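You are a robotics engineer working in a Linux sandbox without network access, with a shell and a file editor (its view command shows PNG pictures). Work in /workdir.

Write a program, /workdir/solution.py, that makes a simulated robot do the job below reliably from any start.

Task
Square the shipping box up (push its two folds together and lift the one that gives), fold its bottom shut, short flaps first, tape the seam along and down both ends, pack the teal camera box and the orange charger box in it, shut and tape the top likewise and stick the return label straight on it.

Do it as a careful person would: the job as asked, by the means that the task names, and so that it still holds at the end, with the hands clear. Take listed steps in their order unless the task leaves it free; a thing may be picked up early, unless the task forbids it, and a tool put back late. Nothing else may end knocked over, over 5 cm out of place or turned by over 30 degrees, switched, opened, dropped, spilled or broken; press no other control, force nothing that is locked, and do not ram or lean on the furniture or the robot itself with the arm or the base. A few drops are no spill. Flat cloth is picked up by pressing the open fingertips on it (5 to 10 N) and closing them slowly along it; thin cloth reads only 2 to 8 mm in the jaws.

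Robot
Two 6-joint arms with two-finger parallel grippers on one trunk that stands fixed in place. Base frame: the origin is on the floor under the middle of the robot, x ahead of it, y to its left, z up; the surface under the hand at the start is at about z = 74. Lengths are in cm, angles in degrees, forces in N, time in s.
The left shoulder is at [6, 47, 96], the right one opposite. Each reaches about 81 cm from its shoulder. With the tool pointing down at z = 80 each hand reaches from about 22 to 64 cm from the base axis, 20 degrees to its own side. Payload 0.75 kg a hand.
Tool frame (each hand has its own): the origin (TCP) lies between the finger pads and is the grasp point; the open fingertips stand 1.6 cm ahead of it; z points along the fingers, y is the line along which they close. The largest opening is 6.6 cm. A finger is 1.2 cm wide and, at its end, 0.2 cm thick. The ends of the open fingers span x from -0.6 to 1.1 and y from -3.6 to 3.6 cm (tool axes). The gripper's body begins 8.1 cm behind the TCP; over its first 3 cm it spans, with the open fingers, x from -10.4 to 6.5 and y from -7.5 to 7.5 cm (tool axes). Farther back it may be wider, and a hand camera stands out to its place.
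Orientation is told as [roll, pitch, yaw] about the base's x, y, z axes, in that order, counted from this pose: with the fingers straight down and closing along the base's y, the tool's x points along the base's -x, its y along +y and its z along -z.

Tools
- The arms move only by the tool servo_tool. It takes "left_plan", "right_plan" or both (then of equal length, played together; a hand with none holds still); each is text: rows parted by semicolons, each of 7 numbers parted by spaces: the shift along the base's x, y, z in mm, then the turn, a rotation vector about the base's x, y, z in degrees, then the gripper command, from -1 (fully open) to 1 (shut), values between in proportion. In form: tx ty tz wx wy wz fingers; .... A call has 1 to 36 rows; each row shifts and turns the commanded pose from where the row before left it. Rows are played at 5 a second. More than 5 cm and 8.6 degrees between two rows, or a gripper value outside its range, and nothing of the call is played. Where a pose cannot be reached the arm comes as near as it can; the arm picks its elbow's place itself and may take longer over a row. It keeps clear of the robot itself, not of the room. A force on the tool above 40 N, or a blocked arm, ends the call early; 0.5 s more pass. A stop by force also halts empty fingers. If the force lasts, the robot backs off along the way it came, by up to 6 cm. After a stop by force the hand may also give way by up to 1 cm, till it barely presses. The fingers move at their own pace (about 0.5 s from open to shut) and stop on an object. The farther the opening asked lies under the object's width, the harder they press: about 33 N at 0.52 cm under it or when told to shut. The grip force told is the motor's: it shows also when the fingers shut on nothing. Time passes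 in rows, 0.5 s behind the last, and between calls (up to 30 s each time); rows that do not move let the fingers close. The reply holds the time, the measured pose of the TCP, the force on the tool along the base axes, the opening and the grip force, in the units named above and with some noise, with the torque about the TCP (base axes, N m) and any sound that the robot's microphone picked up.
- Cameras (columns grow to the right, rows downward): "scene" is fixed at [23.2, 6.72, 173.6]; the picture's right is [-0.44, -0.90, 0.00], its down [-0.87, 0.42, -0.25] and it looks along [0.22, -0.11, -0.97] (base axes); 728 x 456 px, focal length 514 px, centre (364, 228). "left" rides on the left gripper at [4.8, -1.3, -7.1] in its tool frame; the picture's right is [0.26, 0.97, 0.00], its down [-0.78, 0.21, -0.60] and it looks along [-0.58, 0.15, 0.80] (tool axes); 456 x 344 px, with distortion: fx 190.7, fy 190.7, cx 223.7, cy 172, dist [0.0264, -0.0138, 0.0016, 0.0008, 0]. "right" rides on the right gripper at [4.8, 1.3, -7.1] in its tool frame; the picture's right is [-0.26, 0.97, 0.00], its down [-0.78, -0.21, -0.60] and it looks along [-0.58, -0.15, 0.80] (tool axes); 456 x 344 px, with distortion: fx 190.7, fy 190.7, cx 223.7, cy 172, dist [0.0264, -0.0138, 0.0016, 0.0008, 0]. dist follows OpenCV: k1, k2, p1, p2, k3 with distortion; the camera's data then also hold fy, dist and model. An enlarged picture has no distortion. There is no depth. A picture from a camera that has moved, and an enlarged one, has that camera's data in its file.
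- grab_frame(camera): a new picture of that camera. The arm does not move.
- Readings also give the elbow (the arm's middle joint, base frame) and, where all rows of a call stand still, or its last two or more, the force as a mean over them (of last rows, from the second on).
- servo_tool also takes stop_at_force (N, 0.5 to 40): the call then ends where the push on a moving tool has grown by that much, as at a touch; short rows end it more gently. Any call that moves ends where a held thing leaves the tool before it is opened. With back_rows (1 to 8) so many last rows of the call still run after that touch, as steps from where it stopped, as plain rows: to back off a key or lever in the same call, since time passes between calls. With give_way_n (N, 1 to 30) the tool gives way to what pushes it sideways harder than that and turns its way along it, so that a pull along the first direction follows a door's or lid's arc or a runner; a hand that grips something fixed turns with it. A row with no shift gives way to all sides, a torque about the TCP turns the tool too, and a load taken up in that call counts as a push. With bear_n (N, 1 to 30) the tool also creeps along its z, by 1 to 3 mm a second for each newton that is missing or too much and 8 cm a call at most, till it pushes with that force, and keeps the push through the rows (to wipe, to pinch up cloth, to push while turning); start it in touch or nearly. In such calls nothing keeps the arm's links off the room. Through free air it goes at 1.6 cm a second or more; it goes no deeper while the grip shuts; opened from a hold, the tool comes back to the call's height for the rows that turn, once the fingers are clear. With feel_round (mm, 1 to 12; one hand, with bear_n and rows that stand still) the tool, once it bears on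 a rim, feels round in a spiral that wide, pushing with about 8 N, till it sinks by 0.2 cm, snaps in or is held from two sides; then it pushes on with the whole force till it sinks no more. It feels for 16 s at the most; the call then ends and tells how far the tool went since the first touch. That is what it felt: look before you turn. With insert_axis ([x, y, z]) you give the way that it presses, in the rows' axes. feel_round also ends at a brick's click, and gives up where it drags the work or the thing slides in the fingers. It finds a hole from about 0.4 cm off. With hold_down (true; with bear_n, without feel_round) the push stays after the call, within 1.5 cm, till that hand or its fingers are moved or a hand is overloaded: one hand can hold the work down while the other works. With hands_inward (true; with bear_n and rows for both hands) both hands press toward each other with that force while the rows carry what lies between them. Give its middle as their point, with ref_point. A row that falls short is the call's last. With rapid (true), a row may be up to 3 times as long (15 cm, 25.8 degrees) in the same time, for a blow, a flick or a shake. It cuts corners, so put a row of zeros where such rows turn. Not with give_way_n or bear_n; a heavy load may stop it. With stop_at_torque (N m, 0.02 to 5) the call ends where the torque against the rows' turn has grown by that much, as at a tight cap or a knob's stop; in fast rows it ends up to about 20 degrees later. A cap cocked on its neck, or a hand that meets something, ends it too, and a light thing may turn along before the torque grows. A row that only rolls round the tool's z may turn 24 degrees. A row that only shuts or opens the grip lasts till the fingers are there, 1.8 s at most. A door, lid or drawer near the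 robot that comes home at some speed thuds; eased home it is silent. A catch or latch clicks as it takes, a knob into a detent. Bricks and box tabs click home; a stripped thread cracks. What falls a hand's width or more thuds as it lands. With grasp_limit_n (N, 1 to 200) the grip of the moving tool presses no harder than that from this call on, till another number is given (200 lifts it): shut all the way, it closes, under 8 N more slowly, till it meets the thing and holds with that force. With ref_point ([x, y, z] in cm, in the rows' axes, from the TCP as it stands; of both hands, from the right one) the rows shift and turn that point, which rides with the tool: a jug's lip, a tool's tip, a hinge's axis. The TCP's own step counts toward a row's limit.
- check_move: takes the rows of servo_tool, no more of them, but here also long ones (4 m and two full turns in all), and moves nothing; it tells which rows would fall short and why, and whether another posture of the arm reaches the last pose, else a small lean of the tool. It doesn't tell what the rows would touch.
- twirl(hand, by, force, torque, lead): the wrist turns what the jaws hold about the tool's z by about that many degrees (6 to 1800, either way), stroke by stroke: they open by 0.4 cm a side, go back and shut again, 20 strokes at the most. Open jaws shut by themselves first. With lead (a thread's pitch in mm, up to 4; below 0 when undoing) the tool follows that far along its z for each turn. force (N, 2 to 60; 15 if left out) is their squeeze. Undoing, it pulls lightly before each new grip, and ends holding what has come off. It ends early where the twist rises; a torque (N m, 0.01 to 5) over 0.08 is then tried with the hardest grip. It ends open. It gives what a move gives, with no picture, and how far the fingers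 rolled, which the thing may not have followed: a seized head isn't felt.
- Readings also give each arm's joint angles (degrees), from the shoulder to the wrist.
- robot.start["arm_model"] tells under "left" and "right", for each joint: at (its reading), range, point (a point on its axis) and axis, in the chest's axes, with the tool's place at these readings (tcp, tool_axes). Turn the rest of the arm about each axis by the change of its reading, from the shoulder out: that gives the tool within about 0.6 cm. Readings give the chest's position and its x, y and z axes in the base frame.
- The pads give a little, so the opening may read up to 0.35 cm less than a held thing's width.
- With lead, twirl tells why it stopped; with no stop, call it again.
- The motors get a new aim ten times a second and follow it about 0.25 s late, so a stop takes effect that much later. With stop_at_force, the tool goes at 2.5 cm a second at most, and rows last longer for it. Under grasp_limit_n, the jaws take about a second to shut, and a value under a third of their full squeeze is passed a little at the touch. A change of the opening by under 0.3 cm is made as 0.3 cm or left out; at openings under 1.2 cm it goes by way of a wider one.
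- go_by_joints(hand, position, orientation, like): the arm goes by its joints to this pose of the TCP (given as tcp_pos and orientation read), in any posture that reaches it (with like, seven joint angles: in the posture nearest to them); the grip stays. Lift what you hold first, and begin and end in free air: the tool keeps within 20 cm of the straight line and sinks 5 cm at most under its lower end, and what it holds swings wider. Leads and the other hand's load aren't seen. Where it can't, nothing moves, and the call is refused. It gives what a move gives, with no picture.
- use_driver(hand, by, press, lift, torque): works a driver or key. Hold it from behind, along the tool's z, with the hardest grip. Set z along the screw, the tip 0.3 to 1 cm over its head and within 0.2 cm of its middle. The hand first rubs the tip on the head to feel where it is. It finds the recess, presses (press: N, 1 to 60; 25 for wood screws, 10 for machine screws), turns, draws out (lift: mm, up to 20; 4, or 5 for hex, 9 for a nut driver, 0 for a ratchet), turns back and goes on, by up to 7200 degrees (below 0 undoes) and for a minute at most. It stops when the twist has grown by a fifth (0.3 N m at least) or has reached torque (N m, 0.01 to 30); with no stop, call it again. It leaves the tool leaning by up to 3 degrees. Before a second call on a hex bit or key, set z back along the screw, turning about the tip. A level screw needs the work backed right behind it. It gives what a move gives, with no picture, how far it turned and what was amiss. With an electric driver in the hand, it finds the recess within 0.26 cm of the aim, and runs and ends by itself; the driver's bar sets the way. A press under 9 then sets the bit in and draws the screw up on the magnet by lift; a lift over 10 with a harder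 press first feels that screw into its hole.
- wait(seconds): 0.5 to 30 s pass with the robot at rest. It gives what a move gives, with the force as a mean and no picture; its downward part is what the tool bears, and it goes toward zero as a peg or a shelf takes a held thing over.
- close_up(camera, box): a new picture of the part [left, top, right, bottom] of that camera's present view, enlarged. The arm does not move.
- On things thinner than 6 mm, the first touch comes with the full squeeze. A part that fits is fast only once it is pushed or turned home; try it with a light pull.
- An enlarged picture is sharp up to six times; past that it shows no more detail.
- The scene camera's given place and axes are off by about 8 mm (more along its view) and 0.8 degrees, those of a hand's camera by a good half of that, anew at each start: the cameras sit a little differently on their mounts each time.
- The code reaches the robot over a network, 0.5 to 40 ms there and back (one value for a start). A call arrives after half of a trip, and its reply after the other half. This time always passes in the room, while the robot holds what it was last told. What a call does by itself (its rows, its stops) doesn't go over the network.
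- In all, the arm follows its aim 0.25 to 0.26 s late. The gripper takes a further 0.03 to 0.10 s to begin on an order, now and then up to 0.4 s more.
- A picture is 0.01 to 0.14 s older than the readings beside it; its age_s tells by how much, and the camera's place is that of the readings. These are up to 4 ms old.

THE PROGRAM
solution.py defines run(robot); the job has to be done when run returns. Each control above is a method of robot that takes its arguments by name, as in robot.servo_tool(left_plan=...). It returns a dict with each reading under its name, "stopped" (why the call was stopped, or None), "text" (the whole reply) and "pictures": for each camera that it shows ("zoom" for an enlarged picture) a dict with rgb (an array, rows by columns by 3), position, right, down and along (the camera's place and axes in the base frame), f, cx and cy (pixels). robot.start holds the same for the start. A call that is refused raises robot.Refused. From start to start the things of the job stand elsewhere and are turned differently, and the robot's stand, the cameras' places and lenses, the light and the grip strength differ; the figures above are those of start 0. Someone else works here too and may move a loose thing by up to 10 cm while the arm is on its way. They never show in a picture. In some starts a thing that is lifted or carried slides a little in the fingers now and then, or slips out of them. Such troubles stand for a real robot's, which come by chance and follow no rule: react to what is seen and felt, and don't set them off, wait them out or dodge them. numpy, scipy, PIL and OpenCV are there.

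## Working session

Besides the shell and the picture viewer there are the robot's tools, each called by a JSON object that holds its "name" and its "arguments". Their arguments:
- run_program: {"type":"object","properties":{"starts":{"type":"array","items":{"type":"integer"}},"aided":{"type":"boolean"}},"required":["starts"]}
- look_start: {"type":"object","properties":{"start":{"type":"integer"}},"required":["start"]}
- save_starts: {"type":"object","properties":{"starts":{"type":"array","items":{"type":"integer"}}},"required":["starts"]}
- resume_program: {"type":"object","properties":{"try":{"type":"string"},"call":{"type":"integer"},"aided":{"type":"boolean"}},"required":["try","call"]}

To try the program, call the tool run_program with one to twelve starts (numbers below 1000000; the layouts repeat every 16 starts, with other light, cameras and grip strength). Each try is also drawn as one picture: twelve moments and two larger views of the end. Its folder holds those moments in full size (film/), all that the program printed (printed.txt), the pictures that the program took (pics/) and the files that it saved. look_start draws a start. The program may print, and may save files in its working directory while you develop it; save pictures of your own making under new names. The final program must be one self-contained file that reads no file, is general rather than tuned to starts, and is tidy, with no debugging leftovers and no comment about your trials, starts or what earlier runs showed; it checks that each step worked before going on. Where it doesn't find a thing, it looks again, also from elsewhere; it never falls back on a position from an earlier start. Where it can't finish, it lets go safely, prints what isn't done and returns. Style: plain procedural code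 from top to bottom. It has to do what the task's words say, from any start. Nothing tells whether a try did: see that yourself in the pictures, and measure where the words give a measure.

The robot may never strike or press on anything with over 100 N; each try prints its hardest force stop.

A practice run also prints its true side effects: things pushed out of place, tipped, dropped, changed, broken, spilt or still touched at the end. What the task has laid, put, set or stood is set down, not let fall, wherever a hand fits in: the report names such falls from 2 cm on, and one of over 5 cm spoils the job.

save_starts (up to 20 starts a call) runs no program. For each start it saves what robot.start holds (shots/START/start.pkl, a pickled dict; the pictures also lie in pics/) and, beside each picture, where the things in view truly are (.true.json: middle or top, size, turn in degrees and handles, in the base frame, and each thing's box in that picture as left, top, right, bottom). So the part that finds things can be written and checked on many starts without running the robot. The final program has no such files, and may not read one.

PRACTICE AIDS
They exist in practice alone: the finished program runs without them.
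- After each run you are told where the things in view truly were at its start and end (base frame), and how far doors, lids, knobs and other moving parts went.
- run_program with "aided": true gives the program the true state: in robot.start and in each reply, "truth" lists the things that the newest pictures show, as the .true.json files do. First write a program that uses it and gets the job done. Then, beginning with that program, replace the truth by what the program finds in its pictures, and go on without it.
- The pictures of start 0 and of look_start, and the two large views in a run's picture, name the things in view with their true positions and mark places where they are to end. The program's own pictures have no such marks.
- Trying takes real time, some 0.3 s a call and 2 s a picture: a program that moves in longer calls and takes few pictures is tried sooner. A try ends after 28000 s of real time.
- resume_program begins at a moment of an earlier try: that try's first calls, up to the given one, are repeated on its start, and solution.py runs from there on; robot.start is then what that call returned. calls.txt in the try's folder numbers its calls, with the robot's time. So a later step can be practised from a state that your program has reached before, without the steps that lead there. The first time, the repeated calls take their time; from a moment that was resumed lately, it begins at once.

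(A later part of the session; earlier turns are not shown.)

```bash
cd /workdir; cat dev/steps.py
```

```text
TAKE, GRASP = turn(Y, 97), turn(Y, 94)      # the tool's axes in those of the tape gun: as it lies, as it hangs
HOLD = np.array([.8, -1.7, -6.5])           # the TCP in the gun's axes
NOSE = GRASP.T @ ([0, -5, 14] - HOLD)       # the gun's roller in the tool's axes
ON_FLAPS, UPRIGHT = 18.1, 10.3              # the height of the box's upper rim as it stands on its open flaps, and upright
CARD = (.1, .6)                             # what a pinched flap reads in the jaws


def lean(toward, degrees):
    """The way the fingers point when they lean by so much from straight down toward this level direction."""
    return toward * sin(degrees) - Z * cos(degrees)


def either_roll(hand, tips, z, **side):
    """Of the two ways to roll the tool about z, the one that suits these fingertip places better."""
    axes = tool(z, **side)
    return max((axes, axes @ np.diag([-1, -1, 1])),
               key=lambda a: min(posture(hand, [(at_tip(t, a), a) for t in tips])[1], 15) - 20 * a[2, 0])


def drag_flat(to, yaw):
    """Press on the flat box with both hands and slide it to its place; the left hand stays on it.

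    Where that hand doesn't reach the middle of the upper wall, it makes do with a nearer spot; tells whether it did reach."""
    c, u, v = frame()
    spin = turn(Z, wrap(yaw - bearing(u)))

    def pressing(hand, spot, toward, slant):
        axes = either_roll(hand, [c + spot, to + spin @ spot], lean(toward, slant), y=np.cross(toward, Z))
        return [(at_tip(place + m @ spot + up * Z, m @ axes), m @ axes)
                for place, m, up in ((c, np.eye(3), 10), (c, np.eye(3), 1.2), (to, spin, 1.2))]
    inward = unit((to - S['shoulder']['left']) * [1, 1, 0])
    choices = [pressing('left', spot, toward, 40) for spot, toward in ((-u, -u), (-u, inward), (7 * u - 2 * v, inward), (9 * u - 9 * v, inward))]
    ways = dict(left=max(choices, key=lambda way: min(posture('left', way)[1], 5)), right=pressing('right', -20 * u, u, 15))
    ready(**ways)
    still_there(BOX)
    move(**{hand: [(way[1][0] + 4 * Z, None, OPEN), (way[1][0] + 1.2 * Z,)] for hand, way in ways.items()}, step=2)
    heights = {hand: touch(hand)[2] for hand in HANDS}
    move(**{hand: [(None, None, None, -8 * Z), (np.append(way[2][0][:2], heights[hand]), way[2][1])] for hand, way in ways.items()},
         step=1.2, twist=3)
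    S['at'][BOX] = to, yaw
    go('right', push=FREE)
    move(right=[(S['goal']['right'][0] + 10 * Z,)], left=[(None, None, None, -20 * Z)])
    return ways['left'] is choices[0]


def pinning(c, u, v):
    """The poses in which the right fingertips come down on the lower long flap of the flat box."""
    pin = c - 8.3 * u - 8.3 * v
    axes = tool(lean(unit(v + .3 * u), np.interp(pin[0], (31, 34), (35, 42))), x=-u)
    return [(at_tip(pin - 3 * v + 5 * Z, axes), axes), (at_tip(pin + 1.6 * Z, axes), axes)]


def bend_back_flap():
    """Wedge a finger under the upper long flap on the robot's side and bend it back till it stands up by itself."""
    c, u, v = frame()
    edge, hinge = c - 16 * u - 13.1 * v, c - 16 * u - 5.1 * v + .9 * Z
    axes = tool(lean(v, np.interp(edge[0], (28, 31.5), (38, 50))), x=-u)
    lower = axes[:, 1] * np.sign(-axes[2, 1])
    at = lambda point: at_tip(point, axes) - 3.3 * lower
    ready(right=[(at(edge - 8 * u + 15 * Z), axes), (at(edge), axes), (at(edge + 12 * v + 6 * Z), axes), *pinning(c, u, v)])
    move(right=[(at(edge - 1.2 * v + 6 * Z), None, OPEN), (at(edge - 1.2 * v + 1.2 * Z),)], step=2)
    down = touch('right')
    off = Z * (down - at(edge))[2]
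    move(right=[(down + .7 * Z,), (down + .2 * Z,), (down + .2 * Z + 2.3 * v,)], step=.4)
    move(right=[(down + .9 * Z + 2.3 * v,), (down + Z + 3.7 * v,)], step=.3)
    arc = lambda a: at(hinge + 6 * (Z * sin(a) - v * cos(a))) + off
    move(right=[(arc(a),) for a in range(10, 161, 10)], step=1.1)
    call('wait', seconds=3)
    move(right=[(arc(a),) for a in (140, 120, 100, 80)] + [(arc(60) - 3 * v,)], step=2)
    S['box']['flaps'] = (0, 0, -88, 0)


def crack_walls():
    """Pin the lower flap and lift the upper wall by its flap, so that the stiff new creases give."""
    c, u, v = frame()
    way, hold = pinning(c, u, v), c - 7 * u - 5.4 * v + 6.8 * Z
    if long_flaps()['left'] > -55:
        bend_back_flap()
    else:
        ready(right=[(way[0][0] + 8 * Z, way[0][1]), *way])
    move(right=[(None, None, SHUT), *way], step=2)
    touch('right')
    go('right', push=-20 * Z)
    go('left', push=FREE)
    shift('left', 10 * Z + 6 * u)
    axes = either_roll('left', [hold], lean(-u, 45), y=v)
    move(left=[(hold - 7 * axes[:, 2], axes, gap(5)), (hold,)], step=2)
    pinch('left', *CARD, 'the flap')
    lifted = lambda a: (hold + 16 * (u * (1 - cos(a)) + Z * sin(a)),)
    move(left=[lifted(a) for a in (5, 10, 20, 30, 45)], step=1.2)
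    pinch('left', *CARD, 'the flap')
    go('right', push=FREE)
    move(right=[(S['goal']['right'][0] + Z,), (S['goal']['right'][0] - 4 * v + 5 * Z,)], step=2)
    move(left=[lifted(a) for a in (30, 20, 12)], step=1.5)
    set_grip('left', OPEN)
    move(left=[(S['goal']['left'][0] - 9 * S['goal']['left'][1][:, 2],)], right=[(S['goal']['right'][0] + 6 * Z,)])
    S['box']['wall'] = 10


def on_fold(knee, u, a, side, forked):
    """The right hand's pose on the rising fold, with the walls at angle a: forked over it, or behind it with the fingers' edges."""
    along = u * cos(a) - Z * sin(a)
    corner = knee - 16 * along - .45 * (u * sin(a) + Z * cos(a))
    if forked:
        tilt = 27 if a <= 90 else math.degrees(math.asin(.42 * sin(a)))
        axes = tool(lean(u, tilt), x=side * np.cross(u, Z))
        tip = corner + 2.5 * (axes[:, 2] if a < 90 - tilt else along) + 3.3 * (u * cos(tilt) + Z * sin(tilt))
    else:
        axes = tool(lean(u, np.interp(a, (10, 45, 90), (20, -2, -24))), x=side * u)
        tip = corner + 2.2 * axes[:, 2] - (.85 * side + .25) * axes[:, 0]
    return at_tip(tip + max(S['table'] + .4 - tip[2], 0) * Z, axes), axes


def push_folds():
    """Push the box's two folds together, so that the right one rises: up to square, or if it is half up, so far past that it stays."""
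    c, u, v = frame()
    forked, first = S['box']['wall'] > 27, max(S['box']['wall'] - 4, 6)
    angles = [first] + [a for a in range(16, 107 if forked else 89, 9) if a > first]
    slid = lambda a: (0 if forked else -5) * u * (cos(first) - cos(a))
    shove = lambda a: min(a / 4, 6) * unit((22 + 16 * cos(a)) * u - 16 * sin(a) * Z)
    shoving = lambda a, side, off=0.: on_fold(c - 11 * u + .35 * Z + slid(a) + off, u, a, side, forked)

    def stopping(a, side, off=0.):
        axes = tool(lean(unit(.15 * v - u), np.interp(a, (50, 106), (28, 49))), x=side * v)
        return at_tip(c + 11.2 * u + slid(a) + off, axes), axes
    rights = {side: [shoving(first, side, 12 * Z - 3 * u)] + [shoving(a, side) for a in (*angles, 131 if forked else 88)] for side in (-1, 1)}
    lefts = {side: [stopping(first, side, 16 * Z + 4 * u)] + [stopping(a, side) for a in angles] for side in (-1, 1)}
    right, left = (max(ways, key=lambda side: min(posture(hand, ways[side])[1], 4)) for hand, ways in (('right', rights), ('left', lefts)))
    ready(right=rights[right], left=lefts[left])
    still_there(BOX)
    move(left=[(*stopping(first, left, 1.5 * u + 8 * Z), SHUT), stopping(first, left, 1.5 * u + 1.2 * Z)],
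         right=[(*shoving(first, right, 5 * Z - 3 * u), OPEN), shoving(first, right, 2 * Z - 3 * u)], step=2)
    low = (touch('left') - stopping(first, left)[0])[2] * Z
    go('right', *shoving(first, right, float(forked) * Z - 2 * u))
    for k in range(0, len(angles), 3):
        move(right=[(*shoving(a, right), None, shove(a)) for a in angles[k:k + 3]],
             left=[(*stopping(a, left, low), None, -(shove(a) @ u) * u - Z) for a in angles[k:k + 3]], step=1.)
    S['at'][BOX], S['box']['wall'] = (c + slid(90), bearing(u)), 78 if forked else 40
    away = [(None, None, None, FREE), stopping(angles[-1], left, 3 * u + 7 * Z), stopping(70, left, 16 * u + 14 * Z)]
    if forked:
        go('right', push=2 * u - 8 * Z)
        move(left=away)
        move(right=[(*shoving(a, right), None, u - 6 * Z) for a in (115, 124, 131)], step=1.)
    call('wait', seconds=25 if forked else 5)
    move(right=[(*shoving(a, right), None, FREE) for a in (range(120, 60, -10) if forked else range(80, 20, -10))], step=1.5)
    move(right=[(S['goal']['right'][0] + 8 * Z - 4 * u,)], left=None if forked else away)


def stand_up(to, yaw):
    """Pinch the right short flap of the lying box and roll the box onto its far end."""
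    c, u, v = frame()
    spin, wall = wrap(yaw - bearing(u)), S['box']['wall']
    hold, heel = c - 10.8 * u - 10.2 * v + 11 * (Z * sin(wall) - u * cos(wall)), c + 13.1 * v - 8 * u * cos(wall)

    def rolled(axes, a, up=0.):
        m = turn(Z, spin * a / 90) @ turn(u, a)
        return heel + (to - 8 * heading(yaw - 90) - heel) * a / 90 + up * Z + m @ (hold - heel), m @ axes

    def way(axes):
        return [(hold - 7 * axes[:, 2] + 6 * Z - 8 * u, axes), (hold - 6 * axes[:, 2], axes)] + [rolled(axes, a, 1.) for a in range(0, 91, 10)]
    axes = max((turn(v, 90 - wall) @ tool(lean(v, slant), x=-Z) for slant in (68, 60, 52, 44)),
               key=lambda axes: min(posture('right', way(axes))[1], 4))
    ready(right=way(axes))
    still_there(BOX)
    move(right=[(hold - 6 * axes[:, 2], None, OPEN), (hold,)], step=2)
    pinch('right', *CARD, 'the short flap')
    move(right=way(axes)[2:], step=1.5, twist=4)
    S['at'][BOX], S['box']['rim'] = (to, yaw), ON_FLAPS
    move(right=[rolled(axes, 90, -.2)], step=.4)
    set_grip('right', gap(4))
    pos, axes = S['goal']['right']
    go('right', pos + 6 * Z, leaning('right', pos + 6 * Z + TIP * axes[:, 2], axes))


def crease_short_flaps(to, yaw):
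    """Pinch both short flaps, pull the box square in its place, and bend them in so far that they keep it square."""
    (c, u, _), rim, flaps = frame(), S['box']['rim'], S['box']['flaps']
    first, skew, spin = dict(zip(HANDS, flaps[1::2])), S['box']['wall'] - 90, wrap(yaw - bearing(u))

    def holding(hand, part, a, back=0., up=0.):
        along = turn(Z, spin * part) @ u
        across = turn(Z, skew * (1 - part)) @ np.cross(along, Z)
        m = turn(across, SIDE[hand] * a)
        axes = tool(lean(-SIDE[hand] * across, 50 if hand == 'left' else 36), x=Z)
        hinge = c + (to - c) * part + SIDE[hand] * 11.2 * along + (2.7 + SIDE[hand] * .5) * across + (rim + up) * Z
        return hinge + m @ (6 * Z - back * axes[:, 2]), m @ axes
    ways = {hand: [holding(hand, 0, a, 7), holding(hand, 0, a)] + [holding(hand, *place, 0, up) for *place, up in
                                                                   ((0, a, .4), (1, a, .4), (1, a, 0), *((1, k, 0) for k in (10, 20, 32)))]
            for hand, a in first.items()}
    ready(**ways)
    still_there(BOX)
    move(**{hand: [(None, None, OPEN), way[1]] for hand, way in ways.items()}, step=2)
    move(**{hand: [(None, None, SHUT)] * 4 for hand in HANDS})
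    for hand in HANDS:
        pinch(hand, *CARD, 'a short flap')
    move(**{hand: way[2:5] for hand, way in ways.items()}, step=.7, twist=3)
    S['at'][BOX] = to, yaw
    for k in (5, 6, 7):
        move(**{hand: [(*way[k], None, -3 * SIDE[hand] * heading(yaw))] for hand, way in ways.items()}, step=.4, twist=3)
    call('wait', seconds=3)
    S['box'].update(wall=90, flaps=(flaps[0], 18, flaps[2], 18))
    move(**{hand: [(*holding(hand, 1, 18), None, FREE), *[(None, None, gap(4))] * 3, holding(hand, 1, 18, 7)] for hand in HANDS}, step=1.5, twist=4)


def on_short_flap(hand, c, u, rim, a, off=0., hold=False):
    """The pose and push of a hand whose shut fingertips bear on its short flap at angle a, or stand off it.

    A hand that is to hold the flap ends near the hinge and leant back, out of the long flaps' way."""
    out = SIDE[hand] * u
    if hold:
        a = min(a, 124)
        radius, slant = np.interp(a, (0, 40, 100), (7, 6, 4.3)), np.interp(a, (0, 100), (30, 44))
    else:
        radius, slant = np.interp(a, (0, 40, 90), (7, 6, 5.5)), np.interp(a, (0, 90, 150), (30, 22, 0) if hand == 'left' else (8, 12, 0))
    outer = out * cos(a) + Z * sin(a)
    tip = c + 11.2 * out + (2.5 + .7 * hold) * np.cross(u, Z) + (rim - .3) * Z + radius * (Z * cos(a) - out * sin(a)) + (.6 + off) * outer
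    axes = tool(lean(-out, slant), x=-out)
    if hand == 'right':
        axes = turn(u, -np.interp(a, (0, 80, 120), (28, 12, 0))) @ axes
    axes = leaning(hand, tip, axes)
    return at_tip(tip, axes), axes, None, -outer * (0 if off else np.interp(a, (0, 12, 40, 90), (2, 6, 5, 3)))


def fold_short_flaps(hold):
    """Push both short flaps in at once, so far down into the box that they spring back to about level.

    With hold, the near flap meets what is packed before that, and the left hand stays on it."""
    (c, u, _), rim, flaps = frame(), S['box']['rim'], S['box']['flaps']
    first = dict(zip(HANDS, np.clip(flaps[1::2], 0, 90)))
    at = lambda hand, a, off=0.: on_short_flap(hand, c, u, rim, max(a, first[hand]), off, hold and hand == 'left')
    angles = range(0, 151, 10)
    ready(**{hand: [(at(hand, 0, 4)[0] + 3 * Z, at(hand, 0, 7)[1])] + [at(hand, a) for a in angles] for hand in HANDS})
    still_there(BOX)
    move(**{hand: [(*at(hand, 0, 4)[:2], SHUT), at(hand, 0, 1)] for hand in HANDS}, step=1.5)
    for part in (angles[:4], angles[4:10], angles[10:]):
        move(**{hand: [at(hand, a) for a in part] for hand in HANDS}, step=.7)
    S['box']['flaps'] = (flaps[0], 96, flaps[2], 96)
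    call('wait', seconds=20)
    move(**{hand: [at(hand, a, .1) for a in (140, 120, 100, 90)] + [at(hand, 90, 6), at(hand, 80, 10)]
            for hand in HANDS[hold:]}, step=1.5)
    if hold:
        go('left', push=-11 * Z)


def on_long_flap(hand, c, u, rim, a, off=0.):
    """The pose and push of a hand whose shut fingertips bear on its long flap at angle a, or stand off it."""
    out = SIDE[hand] * np.cross(u, Z)
    axes = tool(lean(unit(-out - .1 * u), np.interp(a, (-45, 40), (75, 55))), x=-Z)
    radius, outer = np.interp(a, (-40, 0, 40, 90), (6.2, 6.8, 6.4, 5.7)), out * cos(a) + Z * sin(a)
    along = np.interp(a, (30, 80), (2, 5.5 if hand == 'left' else 0))
    tip = c + along * u + 8.2 * out + rim * Z + radius * (Z * cos(a) - out * sin(a)) + (.4 + off) * outer
    return at_tip(tip, axes), axes, None, -outer * (0 if off else np.interp(a, (-40, 0, 80, 90), (1, 2, 4, 10)))


def push_long_flap(hand, rest):
    """Push a long flap down from where it rests, and stay on it."""
    c, u, v = frame()
    at = lambda a, off=0.: on_long_flap(hand, c, u, S['box']['rim'], a, off)
    way = [at(a) for a in (*np.arange(rest, 85, 10), 90)]
    ready(**{hand: [(at(rest, 5)[0] + 5 * Z + 3 * SIDE[hand] * v, way[0][1]), *way]})
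    move(**{hand: [(*at(rest, 4)[:2], SHUT), at(rest, 1)]}, step=1.5)
    for part in filter(None, (way[:4], way[4:])):
        move(**{hand: part}, step=.5)


def hold_seam():
    """Move the left fingertips onto the seam, where they hold both long flaps, and take the right hand away."""
< truncated lines 268-282 >
...e(angles[hand], most[hand], 7)]}, step=.6, twist=4)
        move(**{hand: [at(hand, rest), *[(None, None, gap(4.5))] * 3, at(hand, rest, 7)]}, step=1.5, twist=5)
        push_long_flap(hand, rest)
    hold_seam()


def shut_top():
    """Fold the short flaps in, and the right long flap onto the one that the left hand holds; then the left long flap."""
    angles = long_flaps()
    fold_short_flaps(True)
    push_long_flap('right', angles['right'])
    pos, axes = S['goal']['left']
    move(left=[(None, None, None, FREE), (pos - 5 * axes[:, 2] + Z,), (pos - 12 * axes[:, 2] + 4 * Z,)], step=1.)
    push_long_flap('left', angles['left'])
    hold_seam()


def carry(to, yaw):
    """Pinch the right short flap of the empty, open box and stand the box elsewhere."""
    c, u, v = frame()
    spin, hold = wrap(yaw - bearing(u)), -11.2 * u - 2 * v + (S['box']['rim'] + 4.5) * Z

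    def carried(axes, part, up=0.):
        m = turn(Z, spin * part)
        return c + (to - c) * part + m @ hold + up * Z, m @ axes
    axes = max((tool(lean(v, 22), y=side * u) for side in (1, -1)),
               key=lambda axes: posture('right', [carried(axes, part) for part in (0, .3, .6, 1)])[1])
    way = [carried(axes, part, 1.2) for part in np.linspace(0, 1, 7)]
    ready(right=[(c + hold - 8 * axes[:, 2], axes), *way])
    still_there(BOX)
    move(right=[(None, None, OPEN), carried(axes, 0)], step=2)
    pinch('right', *CARD, 'the short flap')
    move(right=way, step=1.2, twist=4)
    S['at'][BOX] = to, yaw
    move(right=[carried(axes, 1, -.2)], step=.4)
    set_grip('right', gap(4))
    shift('right', -8 * S['goal']['right'][1][:, 2])


def spread_long_flaps(to, yaw, most=None):
    """Slide the box to its place by its long flaps; with most, bend them outward so far, so that a hand fits in between."""
    angles = long_flaps()
    far = {hand: min(a, most or a) for hand, a in angles.items()}
    rest = {hand: .55 * far[hand] + .45 * a for hand, a in angles.items()}
    at = pinch_long_flaps(far, to, yaw)
    move(**{hand: [at(hand, a) for a in (*np.linspace(angles[hand], far[hand], 5), *np.linspace(far[hand], rest[hand], 3))]
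            for hand in HANDS}, step=.6, twist=4)
    S['box']['flaps'] = (rest['right'], S['box']['flaps'][1], rest['left'], S['box']['flaps'][3])
    move(**{hand: [(None, None, gap(4.5))] * 3 + [at(hand, rest[hand], 7)] for hand in HANDS}, step=2)


def long_flaps():
    return dict(left=S['box']['flaps'][2], right=S['box']['flaps'][0])


def pinching(hand, c, u, rim, style, a, back=0.):
    """The pose in which a hand has its long flap, standing at angle a, between the fingers."""
    roll, slant = style
    m, axes = turn(u, -SIDE[hand] * a), tool(lean(-u, slant), x=roll * u)
    return c + (3 + 3.5 * SIDE[hand]) * u + SIDE[hand] * 8.2 * np.cross(u, Z) + rim * Z + m @ (5.5 * Z - back * axes[:, 2]), m @ axes


def pinch_long_flaps(then, to, yaw):
    """Pinch both long flaps and slide the box to its place, ready to bend them to these angles.

    Gives a function for a hand's pose there, with its flap at some angle."""
    (c, u, _), rim, angles = frame(), S['box']['rim'], long_flaps()
    styles, ways, spin = {}, {}, wrap(yaw - bearing(u))
    for hand, first in angles.items():
        choices = {style: [pinching(hand, c, u, rim, style, first, 7)]
                   + [pinching(hand, c + (to - c) * part, turn(Z, spin * part) @ u, rim + up, style, first)
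                      for part, up in ((0, 0), (0, .5), (.5, .5), (1, .5), (1, 0))]
                   + [pinching(hand, to, heading(yaw), rim, style, a) for a in np.linspace(first, then[hand], 5)]
                   for style in ((1, 28), (-1, 28), (1, 12), (-1, 12))}
        styles[hand] = max(choices, key=lambda style: posture(hand, choices[style])[1])
        ways[hand] = choices[styles[hand]]
    ready(**ways)
    still_there(BOX)
    move(**{hand: [(None, None, OPEN), way[1]] for hand, way in ways.items()}, step=2)
    move(**{hand: [(None, None, SHUT)] * 4 for hand in HANDS})
    for hand in HANDS:
        pinch(hand, *CARD, 'a long flap')
    move(**{hand: way[2:6] for hand, way in ways.items()}, step=.7, twist=3)
    S['at'][BOX] = to, yaw
    return lambda hand, a, back=0.: pinching(hand, to, heading(yaw), rim, styles[hand], a, back)


def gun_axes(m, psi):
    """The gun's axes when it is drawn along m with its nose sloping down and back by psi."""
    return tool(-m * cos(psi) - Z * sin(psi), y=-m * sin(psi) + Z * cos(psi))


def take_gun():
    """Grip the lying gun by its handle and raise it over its nose till it hangs; gives the way that the hand went."""
    (g, a, _), m = frame(GUN), frame()[1]
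    g, lying = g + 2.9 * Z, tool(a, y=np.cross(Z, a))
    nose = np.array([[x, -5 + 1.3 * sin(k), 14 + 1.3 * cos(k)] for x in (2.9, -2.5) for k in range(0, 360, 30)])
    foot = g + lying @ [0, -5, 14]

    def raised(part):
        _, axes = between((g, lying), (g, gun_axes(m, 75)), part)
        pos = foot - 12 * part * X + max(-42 - foot[1], 0) * part ** 2 * Y + axes @ (HOLD - [0, -5, 14])
        pos[2] = S['table'] - ((nose - HOLD) @ axes[2]).min() + .2 * part
        return pos, axes @ TAKE
    way = [raised(k / 10) for k in range(11)]
    start, axes = way[0]
    ready(right=[(start + 12 * Z, axes), *way])
    still_there(GUN, 'scene', 'right')
    move(right=[(start - 5 * axes[:, 2], None, OPEN), (start,)], step=1.5)
    pinch('right', 2.3, 3.5, 'the tape gun')
    S['held'] = 'right'
    for part in (way[:3], way[3:6], way[6:]):
        move(right=part, step=1.2, twist=4)
    S['load']['right'] = (5.5, GRASP.T @ -HOLD, NOSE)
    shift('right', 12 * Z, step=1.5)
    return way


def tape_seam():
    """Draw the gun up the far wall, along the seam and down the near wall, and cut the tape there.

    The roller presses on a wall when the hand is rolled on past the gun's slope, so that the handle wedges in the jaws."""
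    (c, m, v), rim, aim, steer = frame(), S['box']['rim'] + .2, 0., 0.

    def at(s, z, psi, push=FREE, cant=0.):
        axes = gun_axes(m, psi) @ GRASP
        return c + s * m + steer * v + (rim + z) * Z - axes @ NOSE, axes @ turn(Z, cant), None, push

    def roller():
        pos, axes = pose('right')
        gaping = max(S['now']['right_width'] - width, 0)
        torque = (axes.T @ S['now']['right_wrist_torque'])[2]
        return np.array([m, v, Z]) @ (pos + axes @ turn(Z, math.copysign(gaping * (50 - 31 * gaping), torque)) @ NOSE - c - rim * Z)

    def draw(*way, step=.4):
        nonlocal steer
        S['heard'] = ''
        move(right=[at(*place) for place in way], step=step, twist=3)
        steer = np.clip(steer + .5 * (aim - roller()[1]), aim - 2, aim + 2)
        return S['heard']

    def wedge(s, z, psi, side):
        """Roll the hand on till the tape takes; gives the roll that holds it there, or None."""
        for cant in side * np.arange(0, most, 3.5):
            if 'rip' in draw((s, z, psi, 4.5 * side * m, cant)):
                return cant + 3 * side
        return None
    pos, axes = at(-14.8, -3.7, 78)[:2]
    move(right=[(pos - 14 * v, axes), (pos,)], step=1.5, twist=4)
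    width, most = S['now']['right_width'], np.interp(S['now']['right_grasp_force'], (18, 33), (29, 15))
    for aim in (0, -1.4, 1.4, 0):
        steer = aim
        draw((-14.3, -3.7, 78))
        draw((-13.2, -3.7, 78))
        cant = wedge(-12.65, -3.7, 78, 1)
        if cant is not None:
            break
        draw((-12.65, -3.7, 78), (-14.3, -3.7, 78))
    else:
        raise Amiss('the tape does not take')
    for k, z in enumerate((-5.2, -3, -1.2, .2)):
        draw((-12.65, z, 78, 4.5 * m, cant + k))
    draw((-12.65, .4, 78, 3 * m))
    edge = roller()[0] + 1.3
    for high in (3.6, 4.4, 5.2):
        draw((edge - 1.3, high, 78, m), (edge + 2.2, high, 78))
        if roller()[0] > edge + .7:
            break
    draw((edge + 2.2, 2, 78), (edge + 2.2, 2, 78, -7 * Z))
    draw((edge + 5, 2, 78, -8 * Z))
    held = S['goal']['left'][0]
    move(left=[(None, None, None, FREE), (held + 1.5 * Z,), (held + 1.5 * Z + 6.5 * v,), (held + 6.5 * v,), (None, None, None, -8 * Z)], step=.7)
    for s, psi in ((-2, 72), (2, 64), (6, 52), (9.5, 38)):
        draw((s, 2, psi, -7.5 * Z), step=.5)
    level = roller()[2]
    for s in np.arange(10.1, 15.7, .6):
        draw((s, 2, 38, -7 * Z))
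        if roller()[2] < level - .8:
            break
    draw((14, -1.5, 36), (13.2, -1.5, 36))
    cant = wedge(12.65, -1.8, 36, -1) or -most
    for k, z in enumerate((-3.4, -5)):
        draw((12.65, z, 36, -4.5 * m, cant - k))
    for psi in range(42, 73, 5):
        if 'snap' in draw((12.65, -5, psi, -4.5 * m, cant)):
            break
    move(right=[at(12.65, -5, psi), at(14.5, -5, psi), at(14.5, 5, 62)], step=1.)


def return_gun(way):
    """Lay the gun down the way that it was raised."""
    pos, axes = way[-1]
    move(right=[(S['goal']['right'][0] - 16 * Y,), (pos + 8 * Z, axes), (pos + 1.5 * Z,)], step=2, twist=5)
    S['load']['right'] = EMPTY
    move(right=way[::-1], step=1.2, twist=4)
    set_grip('right', OPEN)
    S['held'] = None
    shift('right', 12 * Z)


def turn_over(to):
    """Hold the box between both hands by its long walls and roll it half round, its open end swinging toward the robot."""
    c, u, v = frame()
    corners = np.array([side * 11.2 * u + z * Z for side in (1, -1) for z in (-11.5, 6.8)])

    def holding(hand, a, out=0., up=0.):
        m, tilt = turn(v, a), np.interp(a, (0, 180), (13, -13))
        axes = turn(v, a + 20) @ tool(-SIDE[hand] * v * cos(tilt) - Z * sin(tilt), x=Z)
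        return at_tip(c + (to - c) * a / 180 + (up - (corners @ m[2]).min()) * Z + SIDE[hand] * (8.2 + out) * v, axes), axes
    ways = {hand: [holding(hand, a, 0, .8) for a in range(0, 181, 10)] for hand in HANDS}
    ready(**{hand: [holding(hand, 0, 4, 8), *way] for hand, way in ways.items()})
    still_there(BOX)
    move(**{hand: [(*holding(hand, 0, 3), OPEN), holding(hand, 0, 1)] for hand in HANDS}, step=2)
    move(**{hand: [holding(hand, 0), (None, None, None, -10 * SIDE[hand] * v)] for hand in HANDS}, step=.4)
    for part in (slice(0, 5), slice(5, 10), slice(10, 15), slice(15, 19)):
        move(**{hand: way[part] for hand, way in ways.items()}, step=1.2, twist=5)
    S['at'][BOX], S['box'] = (to, bearing(u)), dict(rim=UPRIGHT, wall=90, flaps=FLAT)
    move(**{hand: [holding(hand, 180, 0, -.7)] for hand in HANDS}, step=.4)
    move(**{hand: [(None, None, None, FREE), holding(hand, 180, 1.5), holding(hand, 180, 4, 4), holding(hand, 180, 7, 14)] for hand in HANDS}, step=1.2)


def holding_item(name, place, along, tilt, up=0., cant=0.):
    """The left hand's pose on a small box that stands at this place, with the hand's camera toward along."""
    pos, axes = place + (S['size'][name][2] - .3 + up) * Z, turn(along, cant) @ tool(lean(-along, tilt), x=along)
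    return pos, leaning('left', pos + TIP * axes[:, 2], axes, 12 if up > 8 else 3)


def move_item(name, tilts, lift, drop):
    """Take a small box by its long sides, lift it so high, and set it down by the way that drop gives for the hand's tilt."""
    place, along, _ = frame(name)
    ways = [[holding_item(name, place, side * along, tilt, up) for up in (9, 0, lift)] + drop(tilt) for tilt in tilts for side in (1, -1)]
    way = max(ways, key=lambda way: min(posture('left', way)[1], 15) - 60 * abs(way[1][1][2, 1]))
    ready(left=way)
    move(left=[(way[1][0] + 4.5 * Z, way[1][1], OPEN)], step=2)
    still_there(name, 'scene', 'left')
    move(left=way[1:2], step=.8)
    pinch('left', S['size'][name][1] - .6, S['size'][name][1] + .3, 'the ' + name)
    S['held'] = 'left'
    move(left=[(way[1][0] + 3 * Z,), *way[2:4]], step=2, twist=6)
    move(left=way[4:-1], step=1.2)
    go('left', way[-1][0] + Z, way[-1][1], step=.7)
    touch('left', reach=3)
    set_grip('left', gap(S['size'][name][1] + .8))
    S['held'] = None
    move(left=way[-2:2:-1], step=1.5)


def set_aside(name, to, yaw):
    move_item(name, (14, 24, 34), 10, lambda tilt: [holding_item(name, to, heading(yaw), tilt, up) for up in (10, 3, 0)])
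    S['at'][name] = to, yaw


def pack(name, slot, cant):
    """Set a small box down crosswise in the shipping box, so far along from its middle, the hand canted away from the wall."""
    c, u, v = frame()
    move_item(name, (14,), 19, lambda tilt: [holding_item(name, c + s * u - v + .7 * Z, v, tilt, up + 2.5 * sin(cant), cant)
                                             for s, up in ((slot / 2, 19), (slot / 2, 12), (slot / 2, 5), (slot, 5), (slot, 0))])
    S['at'][name] = c + slot * u - v + .7 * Z, bearing(v)


def holding_label(tip, along, tilt, roll):
    """The left hand's pose with its fingertips at tip on a label that leaves them toward along, sloping down by tilt."""
    ahead = along * cos(tilt) - Z * sin(tilt)
    normal = along * sin(tilt) + Z * cos(tilt)
    axes = tool(turn(normal, -24) @ ahead, y=roll * normal)
    return at_tip(tip, axes), axes


def take_label():
    """Pinch the label where it overhangs the feeder and peel it off; gives the hand's roll."""
    (g, along, _), (c, u, v) = frame(LABEL), frame()
    tab = g + 7.5 * Z - 4.1 * along
    ways = {roll: [holding_label(tab - back * along + up * Z, along, 25, roll) for back, up in ((7, 8), (4, 0), (0, 0), (1, 4.5), (2, 10), (6, 16))]
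            + [holding_label(c + 2 * u - 4 * v + up * Z, -u, tilt, roll) for up, tilt in ((23, 25), (13, 40))] for roll in (1, -1)}
    roll = max(ways, key=lambda roll: posture('left', ways[roll])[1])
    way = ways[roll]
    ready(left=way)
    move(left=[(*way[1], gap(3.5))], step=2)
    still_there(LABEL, 'scene', 'left')
    move(left=[way[2]], step=.6)
    set_grip('left', SHUT, 4)
    move(left=way[3:6], step=.7)
    return roll


def stick_label(roll):
    """Lay the label on the right long flap, far end first, pin it there, let go of it and pat it down."""
    c, u, v = frame()
    middle, axes = c + (UPRIGHT + .2) * Z - 4.2 * v, tool(lean(unit(v + .3 * u), 35), x=-Z)
    held = lambda s, up, tilt=40: holding_label(middle + s * u + up * Z, -u, tilt, roll)
    on = lambda s, across, up=0., push=0.: (at_tip(middle + s * u + across * v + (up + .2) * Z, axes), axes, SHUT, -push * Z)
    ready(right=[on(-4, -6, 12), on(-5, 0), on(5, 0)])
    move(left=[held(1.2, 12, 25)], step=1.5, twist=4)
    move(left=[held(1.2, 6.3, 28), held(2, 5, 30), held(2.7, 3.7, 35), held(3.3, 2.5)], step=.4, twist=2)
    move(right=[on(-4.3, 0, 2), on(-4.3, 0), on(-4.3, 0, 0, 5)], step=1)
    set_grip('left', gap(1.5))
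    move(left=[held(7, 3.5), held(11, 8)], step=.5)
    park('left')
    move(right=[on(-4.3, 0), on(-4.3, 0, 1.5)], step=.7)
    for across in (0, 2.3, -2.3):
        move(right=[on(s, across, up, push) for s in np.linspace(-4.6, 4.6, 3 if across else 5)
                    for up, push in ((1.5, 0), (0, 0), (0, 8), (0, 8), (0, 8), (0, 0), (1.5, 0))], step=.8)
    shift('right', 8 * Z - 5 * v)
```

```bash
cd /workdir; cat dev/job.py; cat dev/dbg.py; cat dev/once.py
```

```text
# ---------------------------------------------------------------- the job

def room_for(wish, yaws, clear, borne, wrists=()):
    """The box's place and heading, near those wished for, at which there is room for a piece of work.

    Given in the box's axes are points that have to stay clear, to lie on the table, and to be reached by the left wrist."""
    places = np.append(wish, S['table']) + grid(14, .5)

    def costs(yaw):
        at = lambda points: places[:, None] + np.reshape(points, (-1, 3)) @ [heading(yaw), heading(yaw - 90), Z]
        x, y, z = np.moveaxis(at(clear) - S['table'] * Z, -1, 0)
        lacks = (x + 1.5 - S['foot'](y) - .7 * z, (2 - apart(at(clear), LABEL)) * (z < 9), (1.5 - apart(at(clear), GUN)) * (z < 7),
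                 (21 - x) * (z < 10), S['near'] + 1 - at(borne)[..., 0], np.linalg.norm(at(wrists) - S['shoulder']['left'], axis=-1) - 57)
        return np.linalg.norm(places[:, :2] - wish, axis=1) + .3 * abs(yaw - yaws[0]) + 6 * sum(lack.max(1, initial=0) for lack in lacks)
    yaw = min(yaws, key=lambda yaw: costs(yaw).min())
    return places[costs(yaw).argmin()], yaw


def rectangle(length, width, z):
    return [(i * length / 2, j * width / 2, z) for i, j in ((1, 1), (1, 0), (1, -1), (0, -1), (-1, -1), (-1, 0), (-1, 1), (0, 1))]


def standing_room(wish, yaw, clear=(), wrists=()):
    return room_for(wish, (yaw,), rectangle(22.4, 16.4, 0) + list(clear), rectangle(22.4, 8, 0), wrists)


def expect(good, trouble):
    if not good:
        raise Amiss(trouble)


def off_by(name, to, yaw):
    """How far a thing is from this pose, with 3 degrees counting as a centimetre."""
    return max(np.linalg.norm((S['at'][name][0] - to)[:2]), abs(wrap(S['at'][name][1] - yaw, 180)) / 3)


def see_item(name):
    return see(name, ('scene', 'left'), ('left',), turns=90)


def make_room():
    """Set the small boxes aside where they are in the way of the work."""
    for name in sorted(SIZES, key=lambda name: -S['at'][name][0][1]):
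        c, u, v = see_item(name)
        length, width, _ = S['size'][name]
        if c[1] - abs(u[1]) * length / 2 - abs(v[1]) * width / 2 < 22:
            places = np.array([(x, y, S['table']) for x in np.arange(max(S['near'] + 5, 30), 52) for y in np.arange(28, 40)])
            spots = places[:, None] + rectangle(width, length, 0)
            room = np.minimum.reduce([apart(spots, TEAL if name == ORANGE else ORANGE).min(1) - 3, apart(spots, LABEL).min(1) - 5,
                                      S['far left'] - places[:, 1] - 7])
            to = places[np.argmin(np.linalg.norm(places[:, :2] - [36, 28], axis=1) + .3 * np.linalg.norm(places - c, axis=1)
                                  - 8 * np.minimum(room, 0))]
            set_aside(name, to, 90)
            see_item(name)
            expect(off_by(name, to, 90) < 4, 'the %s is not where it was to be set' % name)
    see_box()


def loosen_creases():
    """Slide the flat box to where both hands can work on it, and break in its creases."""
    to, yaw = room_for((43.5, -3), (96, 90, 102, 108),
                       clear=[(11, 13.1, 0), (11, 6, 0), (2, 13.1, 0), (-27, 13.1, 0), (-30.5, 0, 0), (19, 5.5, 7), (25, 1, 3), (-16, -22, 5)],
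                       borne=[(-16, -14.3, 0)], wrists=[(7, -5.4, 21), (12.9, 0, 17.7)])
    for _ in range(3):
        pinned = drag_flat(to, yaw)
        if pinned:
            see_box(free=('right',))
            if off_by(BOX, to, yaw) < 2.5:
                break
        let_go()
        see_box()
    else:
        raise Amiss('the flat box does not slide to its place')
    crack_walls()
    see_box()


def square_up():
    for _ in range(3):
        if S['box']['wall'] < 7:
            loosen_creases()
        if S['box']['wall'] < 70:
            push_folds()
            see_box()
    expect(70 <= S['box']['wall'] <= 110, 'the box is not square')


def stand_box():
    if not S['box']['rim']:
        stand_up(*standing_room((39, -6), 90))
        see_box()
    to, yaw = standing_room((42, -6), 160)
    if off_by(BOX, to, yaw) > 4:
        carry(to, yaw)
        see_box()
    expect(off_by(BOX, to, yaw) < 5, 'the box does not stand in its place')


def fold_bottom_short_flaps():
    if max(S['box']['flaps'][1::2]) < 12:
        crease_short_flaps(*standing_room((42, -6), 160))
        see_box()
    if min(S['box']['flaps'][1::2]) < 86:
        fold_short_flaps(False)
        see_box()
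    expect(min(S['box']['flaps'][1::2]) >= 86, 'a short flap has sprung up')


def taping_place():
    rim = S['box']['rim']
    return standing_room((42, -11) if rim > UPRIGHT else (44, -11.5), 174, clear=[(-24, 0, rim + 6), (21, 0, 0)])


def tape():
    """With the left hand on the shut flaps, fetch the gun, tape the seam and put the gun back."""
    see_box(free=('right',))
    expect(min(long_flaps().values()) >= 81, 'the long flaps are not shut')
    see(GUN, ('scene', 'right'), ('right',))
    way = take_gun()
    try:
        tape_seam()
    finally:
        return_gun(way)
    move(left=[(None, None, None, FREE), (S['goal']['left'][0] + 4 * Z + 4 * frame()[2],)])
    see_box()
    expect(min(long_flaps().values()) >= 84, 'the tape does not hold the flaps')


def seal_bottom():
    shut_bottom(*taping_place())
    tape()


def turn_upright():
    if S['box']['rim'] > UPRIGHT:
        turn_over(standing_room((38, -8), S['at'][BOX][1], clear=[(-5, 20, 5), (13, 0, 0)])[0])
        see_box()


def open_top():
    spread_long_flaps(*standing_room((S['near'] + 13, 1), 180, clear=[(15, 0, 0)], wrists=[(-1.1, 3.8, 24)]), -62)
    see_box()
    expect(max(long_flaps().values()) < -12, 'the long flaps stand in the way')


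def pack_item(name, slot, cant):
    if not inside(name):
        see_item(name)
        pack(name, slot, cant)
        see_box()
        see(name, CAMERAS, (), 4, 20)
    expect(inside(name), 'the %s is not in the box' % name)


def inside(name):
    c, u, v = frame()
    return abs((S['at'][name][0] - c) @ u) < 10 and abs((S['at'][name][0] - c) @ v) < 6


def pack_teal():
    pack_item(TEAL, 4.8, 13)


def pack_orange():
    pack_item(ORANGE, -1.1, 0)


def seal_top():
    to, yaw = taping_place()
    if off_by(BOX, to, yaw) > 1.5:
        spread_long_flaps(to, yaw)
        see_box()
    shut_top()
    tape()


def put_label():
    see(LABEL, ('scene', 'left'), ('left',))
    stick_label(take_label())
    park(*HANDS)


JOB = ((survey, 'find the things'), (make_room, 'make room'), (loosen_creases, 'loosen the creases'), (square_up, 'square the box up'),
       (stand_box, 'stand it on end'), (fold_bottom_short_flaps, 'fold the short bottom flaps'), (seal_bottom, 'shut and tape the bottom'),
       (turn_upright, 'turn the box over'), (open_top, 'open the top'), (pack_teal, 'pack the teal camera box'),
       (pack_orange, 'pack the orange charger box'), (seal_top, 'shut and tape the top'), (put_label, 'stick the label on'))


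def attempt(step, times=4):
    """Try a step a few times, letting go and looking at the box anew after each trouble; tells whether it worked."""
    for tries in range(times):
        try:
            if tries:
                let_go()
                if step is not survey:
                    see_box()
            step()
            return True
        except (Amiss, S['robot'].Refused) as trouble:
            print('Trouble:', trouble)
    return False


def run(robot):
    begin(robot)
    for k, (step, _) in enumerate(JOB):
        if not attempt(step):
            print('Not done:', '; '.join(what for _, what in JOB[k:]))
            break
    attempt(let_go)
# ---- development helpers
import json, pickle, os, builtins, time, sys, re, traceback
np.set_printoptions(precision=2, suppress=True, linewidth=200)
D = {'n': 0}
_m = re.search(r'start(\d+)', os.getcwd()); START = int(_m.group(1)) if _m else 0
def print(*a, **k):
    with open('log.txt', 'a') as f: builtins.print(*a, file=f, **k)
def f1(v, n=1): return ' '.join(f'{x:.{n}f}' for x in v)
def where():
    skip = ('call', 'move', 'go', 'shift', 'set_grip', 'g', '<lambda>', '<listcomp>', '<genexpr>', 'where', 'attempt', 'run', 'exp', 'job', '<module>', 'glide')
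    fr = [f for f in traceback.extract_stack() if f.filename == where.__code__.co_filename and f.name not in skip]
    return '/'.join(f.name for f in fr[1:4] or fr) + (':%d' % fr[min(len(fr)-1, 1)].lineno if fr else '')
_call = call
def call(name, **kw):
    try: r = _call(name, **kw)
    except S['robot'].Refused as e:
        D['n'] += 1; print(f"[{D['n']}] REFUSED", name, str(e)[:100], where()); raise
    D['n'] += 1
    if 'truth' in r: D['truth'] = {t['name']: t for t in r['truth']}; D.setdefault('all', {}).update(D['truth'])
    if 'left_tcp_pos' in r:
        with open('data.jsonl', 'a') as f:
            f.write(json.dumps({'n': D['n'], 'name': name, 'by': where(), 'kw': {k: v for k, v in kw.items() if 'plan' not in k}, 'push': {h: np.array(S['push'][h]).tolist() for h in HANDS},
                                'pose': {h: pose(h)[0].tolist() for h in HANDS},
                                'goal': {h: [np.array(S['goal'][h][0]).tolist(), S['goal'][h][1].tolist()] for h in HANDS}, 'r': {k: v for k, v in r.items() if k not in ('pictures',)}})+'\n')
        for l in r['text'].split('\n'):
            if l and not l.startswith(('left_', 'right_', 'left joints', 'right joints', 'chest', 'clock', 'stops so', 'heard: rip')): print(f"[{D['n']}] >>", l[:150], '@', where())
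    if name == 'grab_frame': cv2.imwrite(f"p{D['n']:04d}_{kw['camera'][0]}.png", r['pictures'][kw['camera']]['rgb'][..., ::-1])
    return r
_look = look
def look(camera, point, radius):
    shot = _look(camera, point, radius)
    if shot:
        nm = f"p{D['n']:04d}_z{camera[0]}"; cv2.imwrite(nm+'.png', shot['rgb'][..., ::-1]); D['shots'] = D.get('shots', [])[-5:]+[nm]
        pickle.dump(({k: v for k, v in shot.items() if k != 'rgb'}, dict(truth=D.get('truth'), all=D.get('all'), tag=where(), point=point, S={k: S.get(k) for k in ('shoulder', 'offset', 'at', 'box', 'size', 'table', 'found', 'foot')})), open(nm+'.pkl', 'wb'))
        shot['name'] = nm
    return shot
def true_box():
    T = D.get('truth') or {}; s = ''
    if BOX in T:
        t = T[BOX]; s += f"c={f1(t['centre'])} yaw={t['yaw']:.0f} tilt={t['tilt']}"
    ab = {'left': 'L', 'right': 'R', 'front': 'F', 'back': 'K', 'wall': 'w', 'top': 't', 'bottom': 'b', 'flap': ''}
    return s+' '+' '.join(sorted((''.join(ab[w] for w in n.split()[2:])[::-1]+f"={t['now']:.0f}") for n, t in T.items() if 'now' in t and abs(t['now']) >= .5))
def true_of(name):
    if name == BOX: return true_box()
    t = (D.get('truth') or {}).get({GUN: 'red tape gun'}.get(name, name))
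    return t and f"{f1(t['centre'])} yaw={t['yaw']} tilt={t['tilt']}"
_locate = locate
def locate(*a, **k):
    r = D['located'] = _locate(*a, **k); return r
_find = find
def find(name, shots, *a, **k):
    ok = _find(name, shots, *a, **k); c, yaw, clear, seen = D['located']
    b = S['box']
    print(f"[{D['n']}] {'saw' if ok else 'MISS'} {name.split()[0]} {''.join(s['camera'][0] for s in shots)} {f1(c[:2])} {yaw:.0f} q={clear:.2f}/{seen:.2f}", f"w{b['wall']:.0f} f{f1(b['flaps'], 0)}" if name == BOX else '', '| T', true_of(name))
    return ok
_still = still_there
def still_there(name, *cameras):
    c = S['at'][name][0]; D['located'] = None
    try: _still(name, *cameras)
    finally:
        if D['located']:
            h, _, clear, seen = D['located']
            if clear < ENOUGH[name]+.03 or np.linalg.norm(h-c) > .5: print(f"[{D['n']}] still {name.split()[0]} d={f1((h-c)[:2])} q={clear:.2f}/{seen:.2f}")
def show(hands=HANDS, tag=''):
    r = S['now']
    for h in ([hands] if isinstance(hands, str) else hands):
        p, R = pose(h); c, Rc = S['goal'][h]
        print(f"[{D['n']}]{tag} {h[0].upper()} p={f1(p)} e={f1(p-c)} eR={f1(turn_between(Rc, R), 0)} F={f1(r[h+'_contact_force'], 0)} w={r[h+'_width']}")
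def snap(cam='scene'): return call('grab_frame', camera=cam)['pictures'][cam]
def tr(tag=''): print(f"[{D['n']}] T{tag}", true_box())
def mark(tag='end', quiet=False):
    pickle.dump(({k: v for k, v in S.items() if k not in ('robot', 'cameras', 'now')} | {'now': {k: v for k, v in S['now'].items() if k not in ('pictures', 'truth')}}, D), open(f'state_{tag}.pkl', 'wb'))
    if not quiet: print('MARK', tag, D['n'], 't=%.0f' % S['now']['clock'])
def marked(name):
    f = globals()[name]
    def g(*a, **k):
        D['count'] = D.get('count', {}); D['count'][name] = D['count'].get(name, 0)+1
        mark(f"{name}{D['count'][name]}", True); return f(*a, **k)
    globals()[name] = g
for _n in ('drag_flat bend_back_flap crack_walls push_folds stand_up carry crease_short_flaps fold_short_flaps shut_bottom shut_top push_long_flap hold_seam take_gun tape_seam return_gun '
           'turn_over spread_long_flaps pack set_aside take_label stick_label tape').split(): marked(_n)
_room = room_for
def room_for(*a, **k):
    r = _room(*a, **k); print('  room', f1(r[0][:2]), round(r[1])); return r
def init(robot):
    if RESUME:
        s, d = pickle.load(open(RESUME, 'rb')); S.update(s); D.update(d); S['robot'] = robot; S['cameras'] = pickle.load(open(D['cameras'], 'rb'))
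    else:
        begin(robot); D['cameras'] = os.path.abspath('cameras.pkl'); pickle.dump(S['cameras'], open('cameras.pkl', 'wb')); D['truth'] = {t['name']: t for t in robot.start.get('truth', [])}
def job(first='survey', last='put_label', retry=4):
    names = [s.__name__ for s, _ in JOB]
    for step, _ in JOB[names.index(first):names.index(last)+1]:
        mark(step.__name__)
        if not retry: step()
        elif not attempt(step, retry): print('GAVE UP', step.__name__); break
        if step is survey: print('table %.2f near %.1f left %.1f foot %.1f' % (S['table'], S['near'], S['far left'], S['foot'](-10)))
    mark('end')
def run(robot):
    t = time.time()
    try: init(robot); exp(robot)
    except Exception:
        print('\n'.join(l.strip()[:150] for l in traceback.format_exc().split('\n')[-11:] if l.strip() and '^' not in l and '~' not in l)); mark('crash')
    print('real', round(time.time()-t))
    _call('close_up', camera='scene', box=[0, 0, 24, 15])
def exp(robot):
    job(RESUME_AT or 'survey', retry=2)
```

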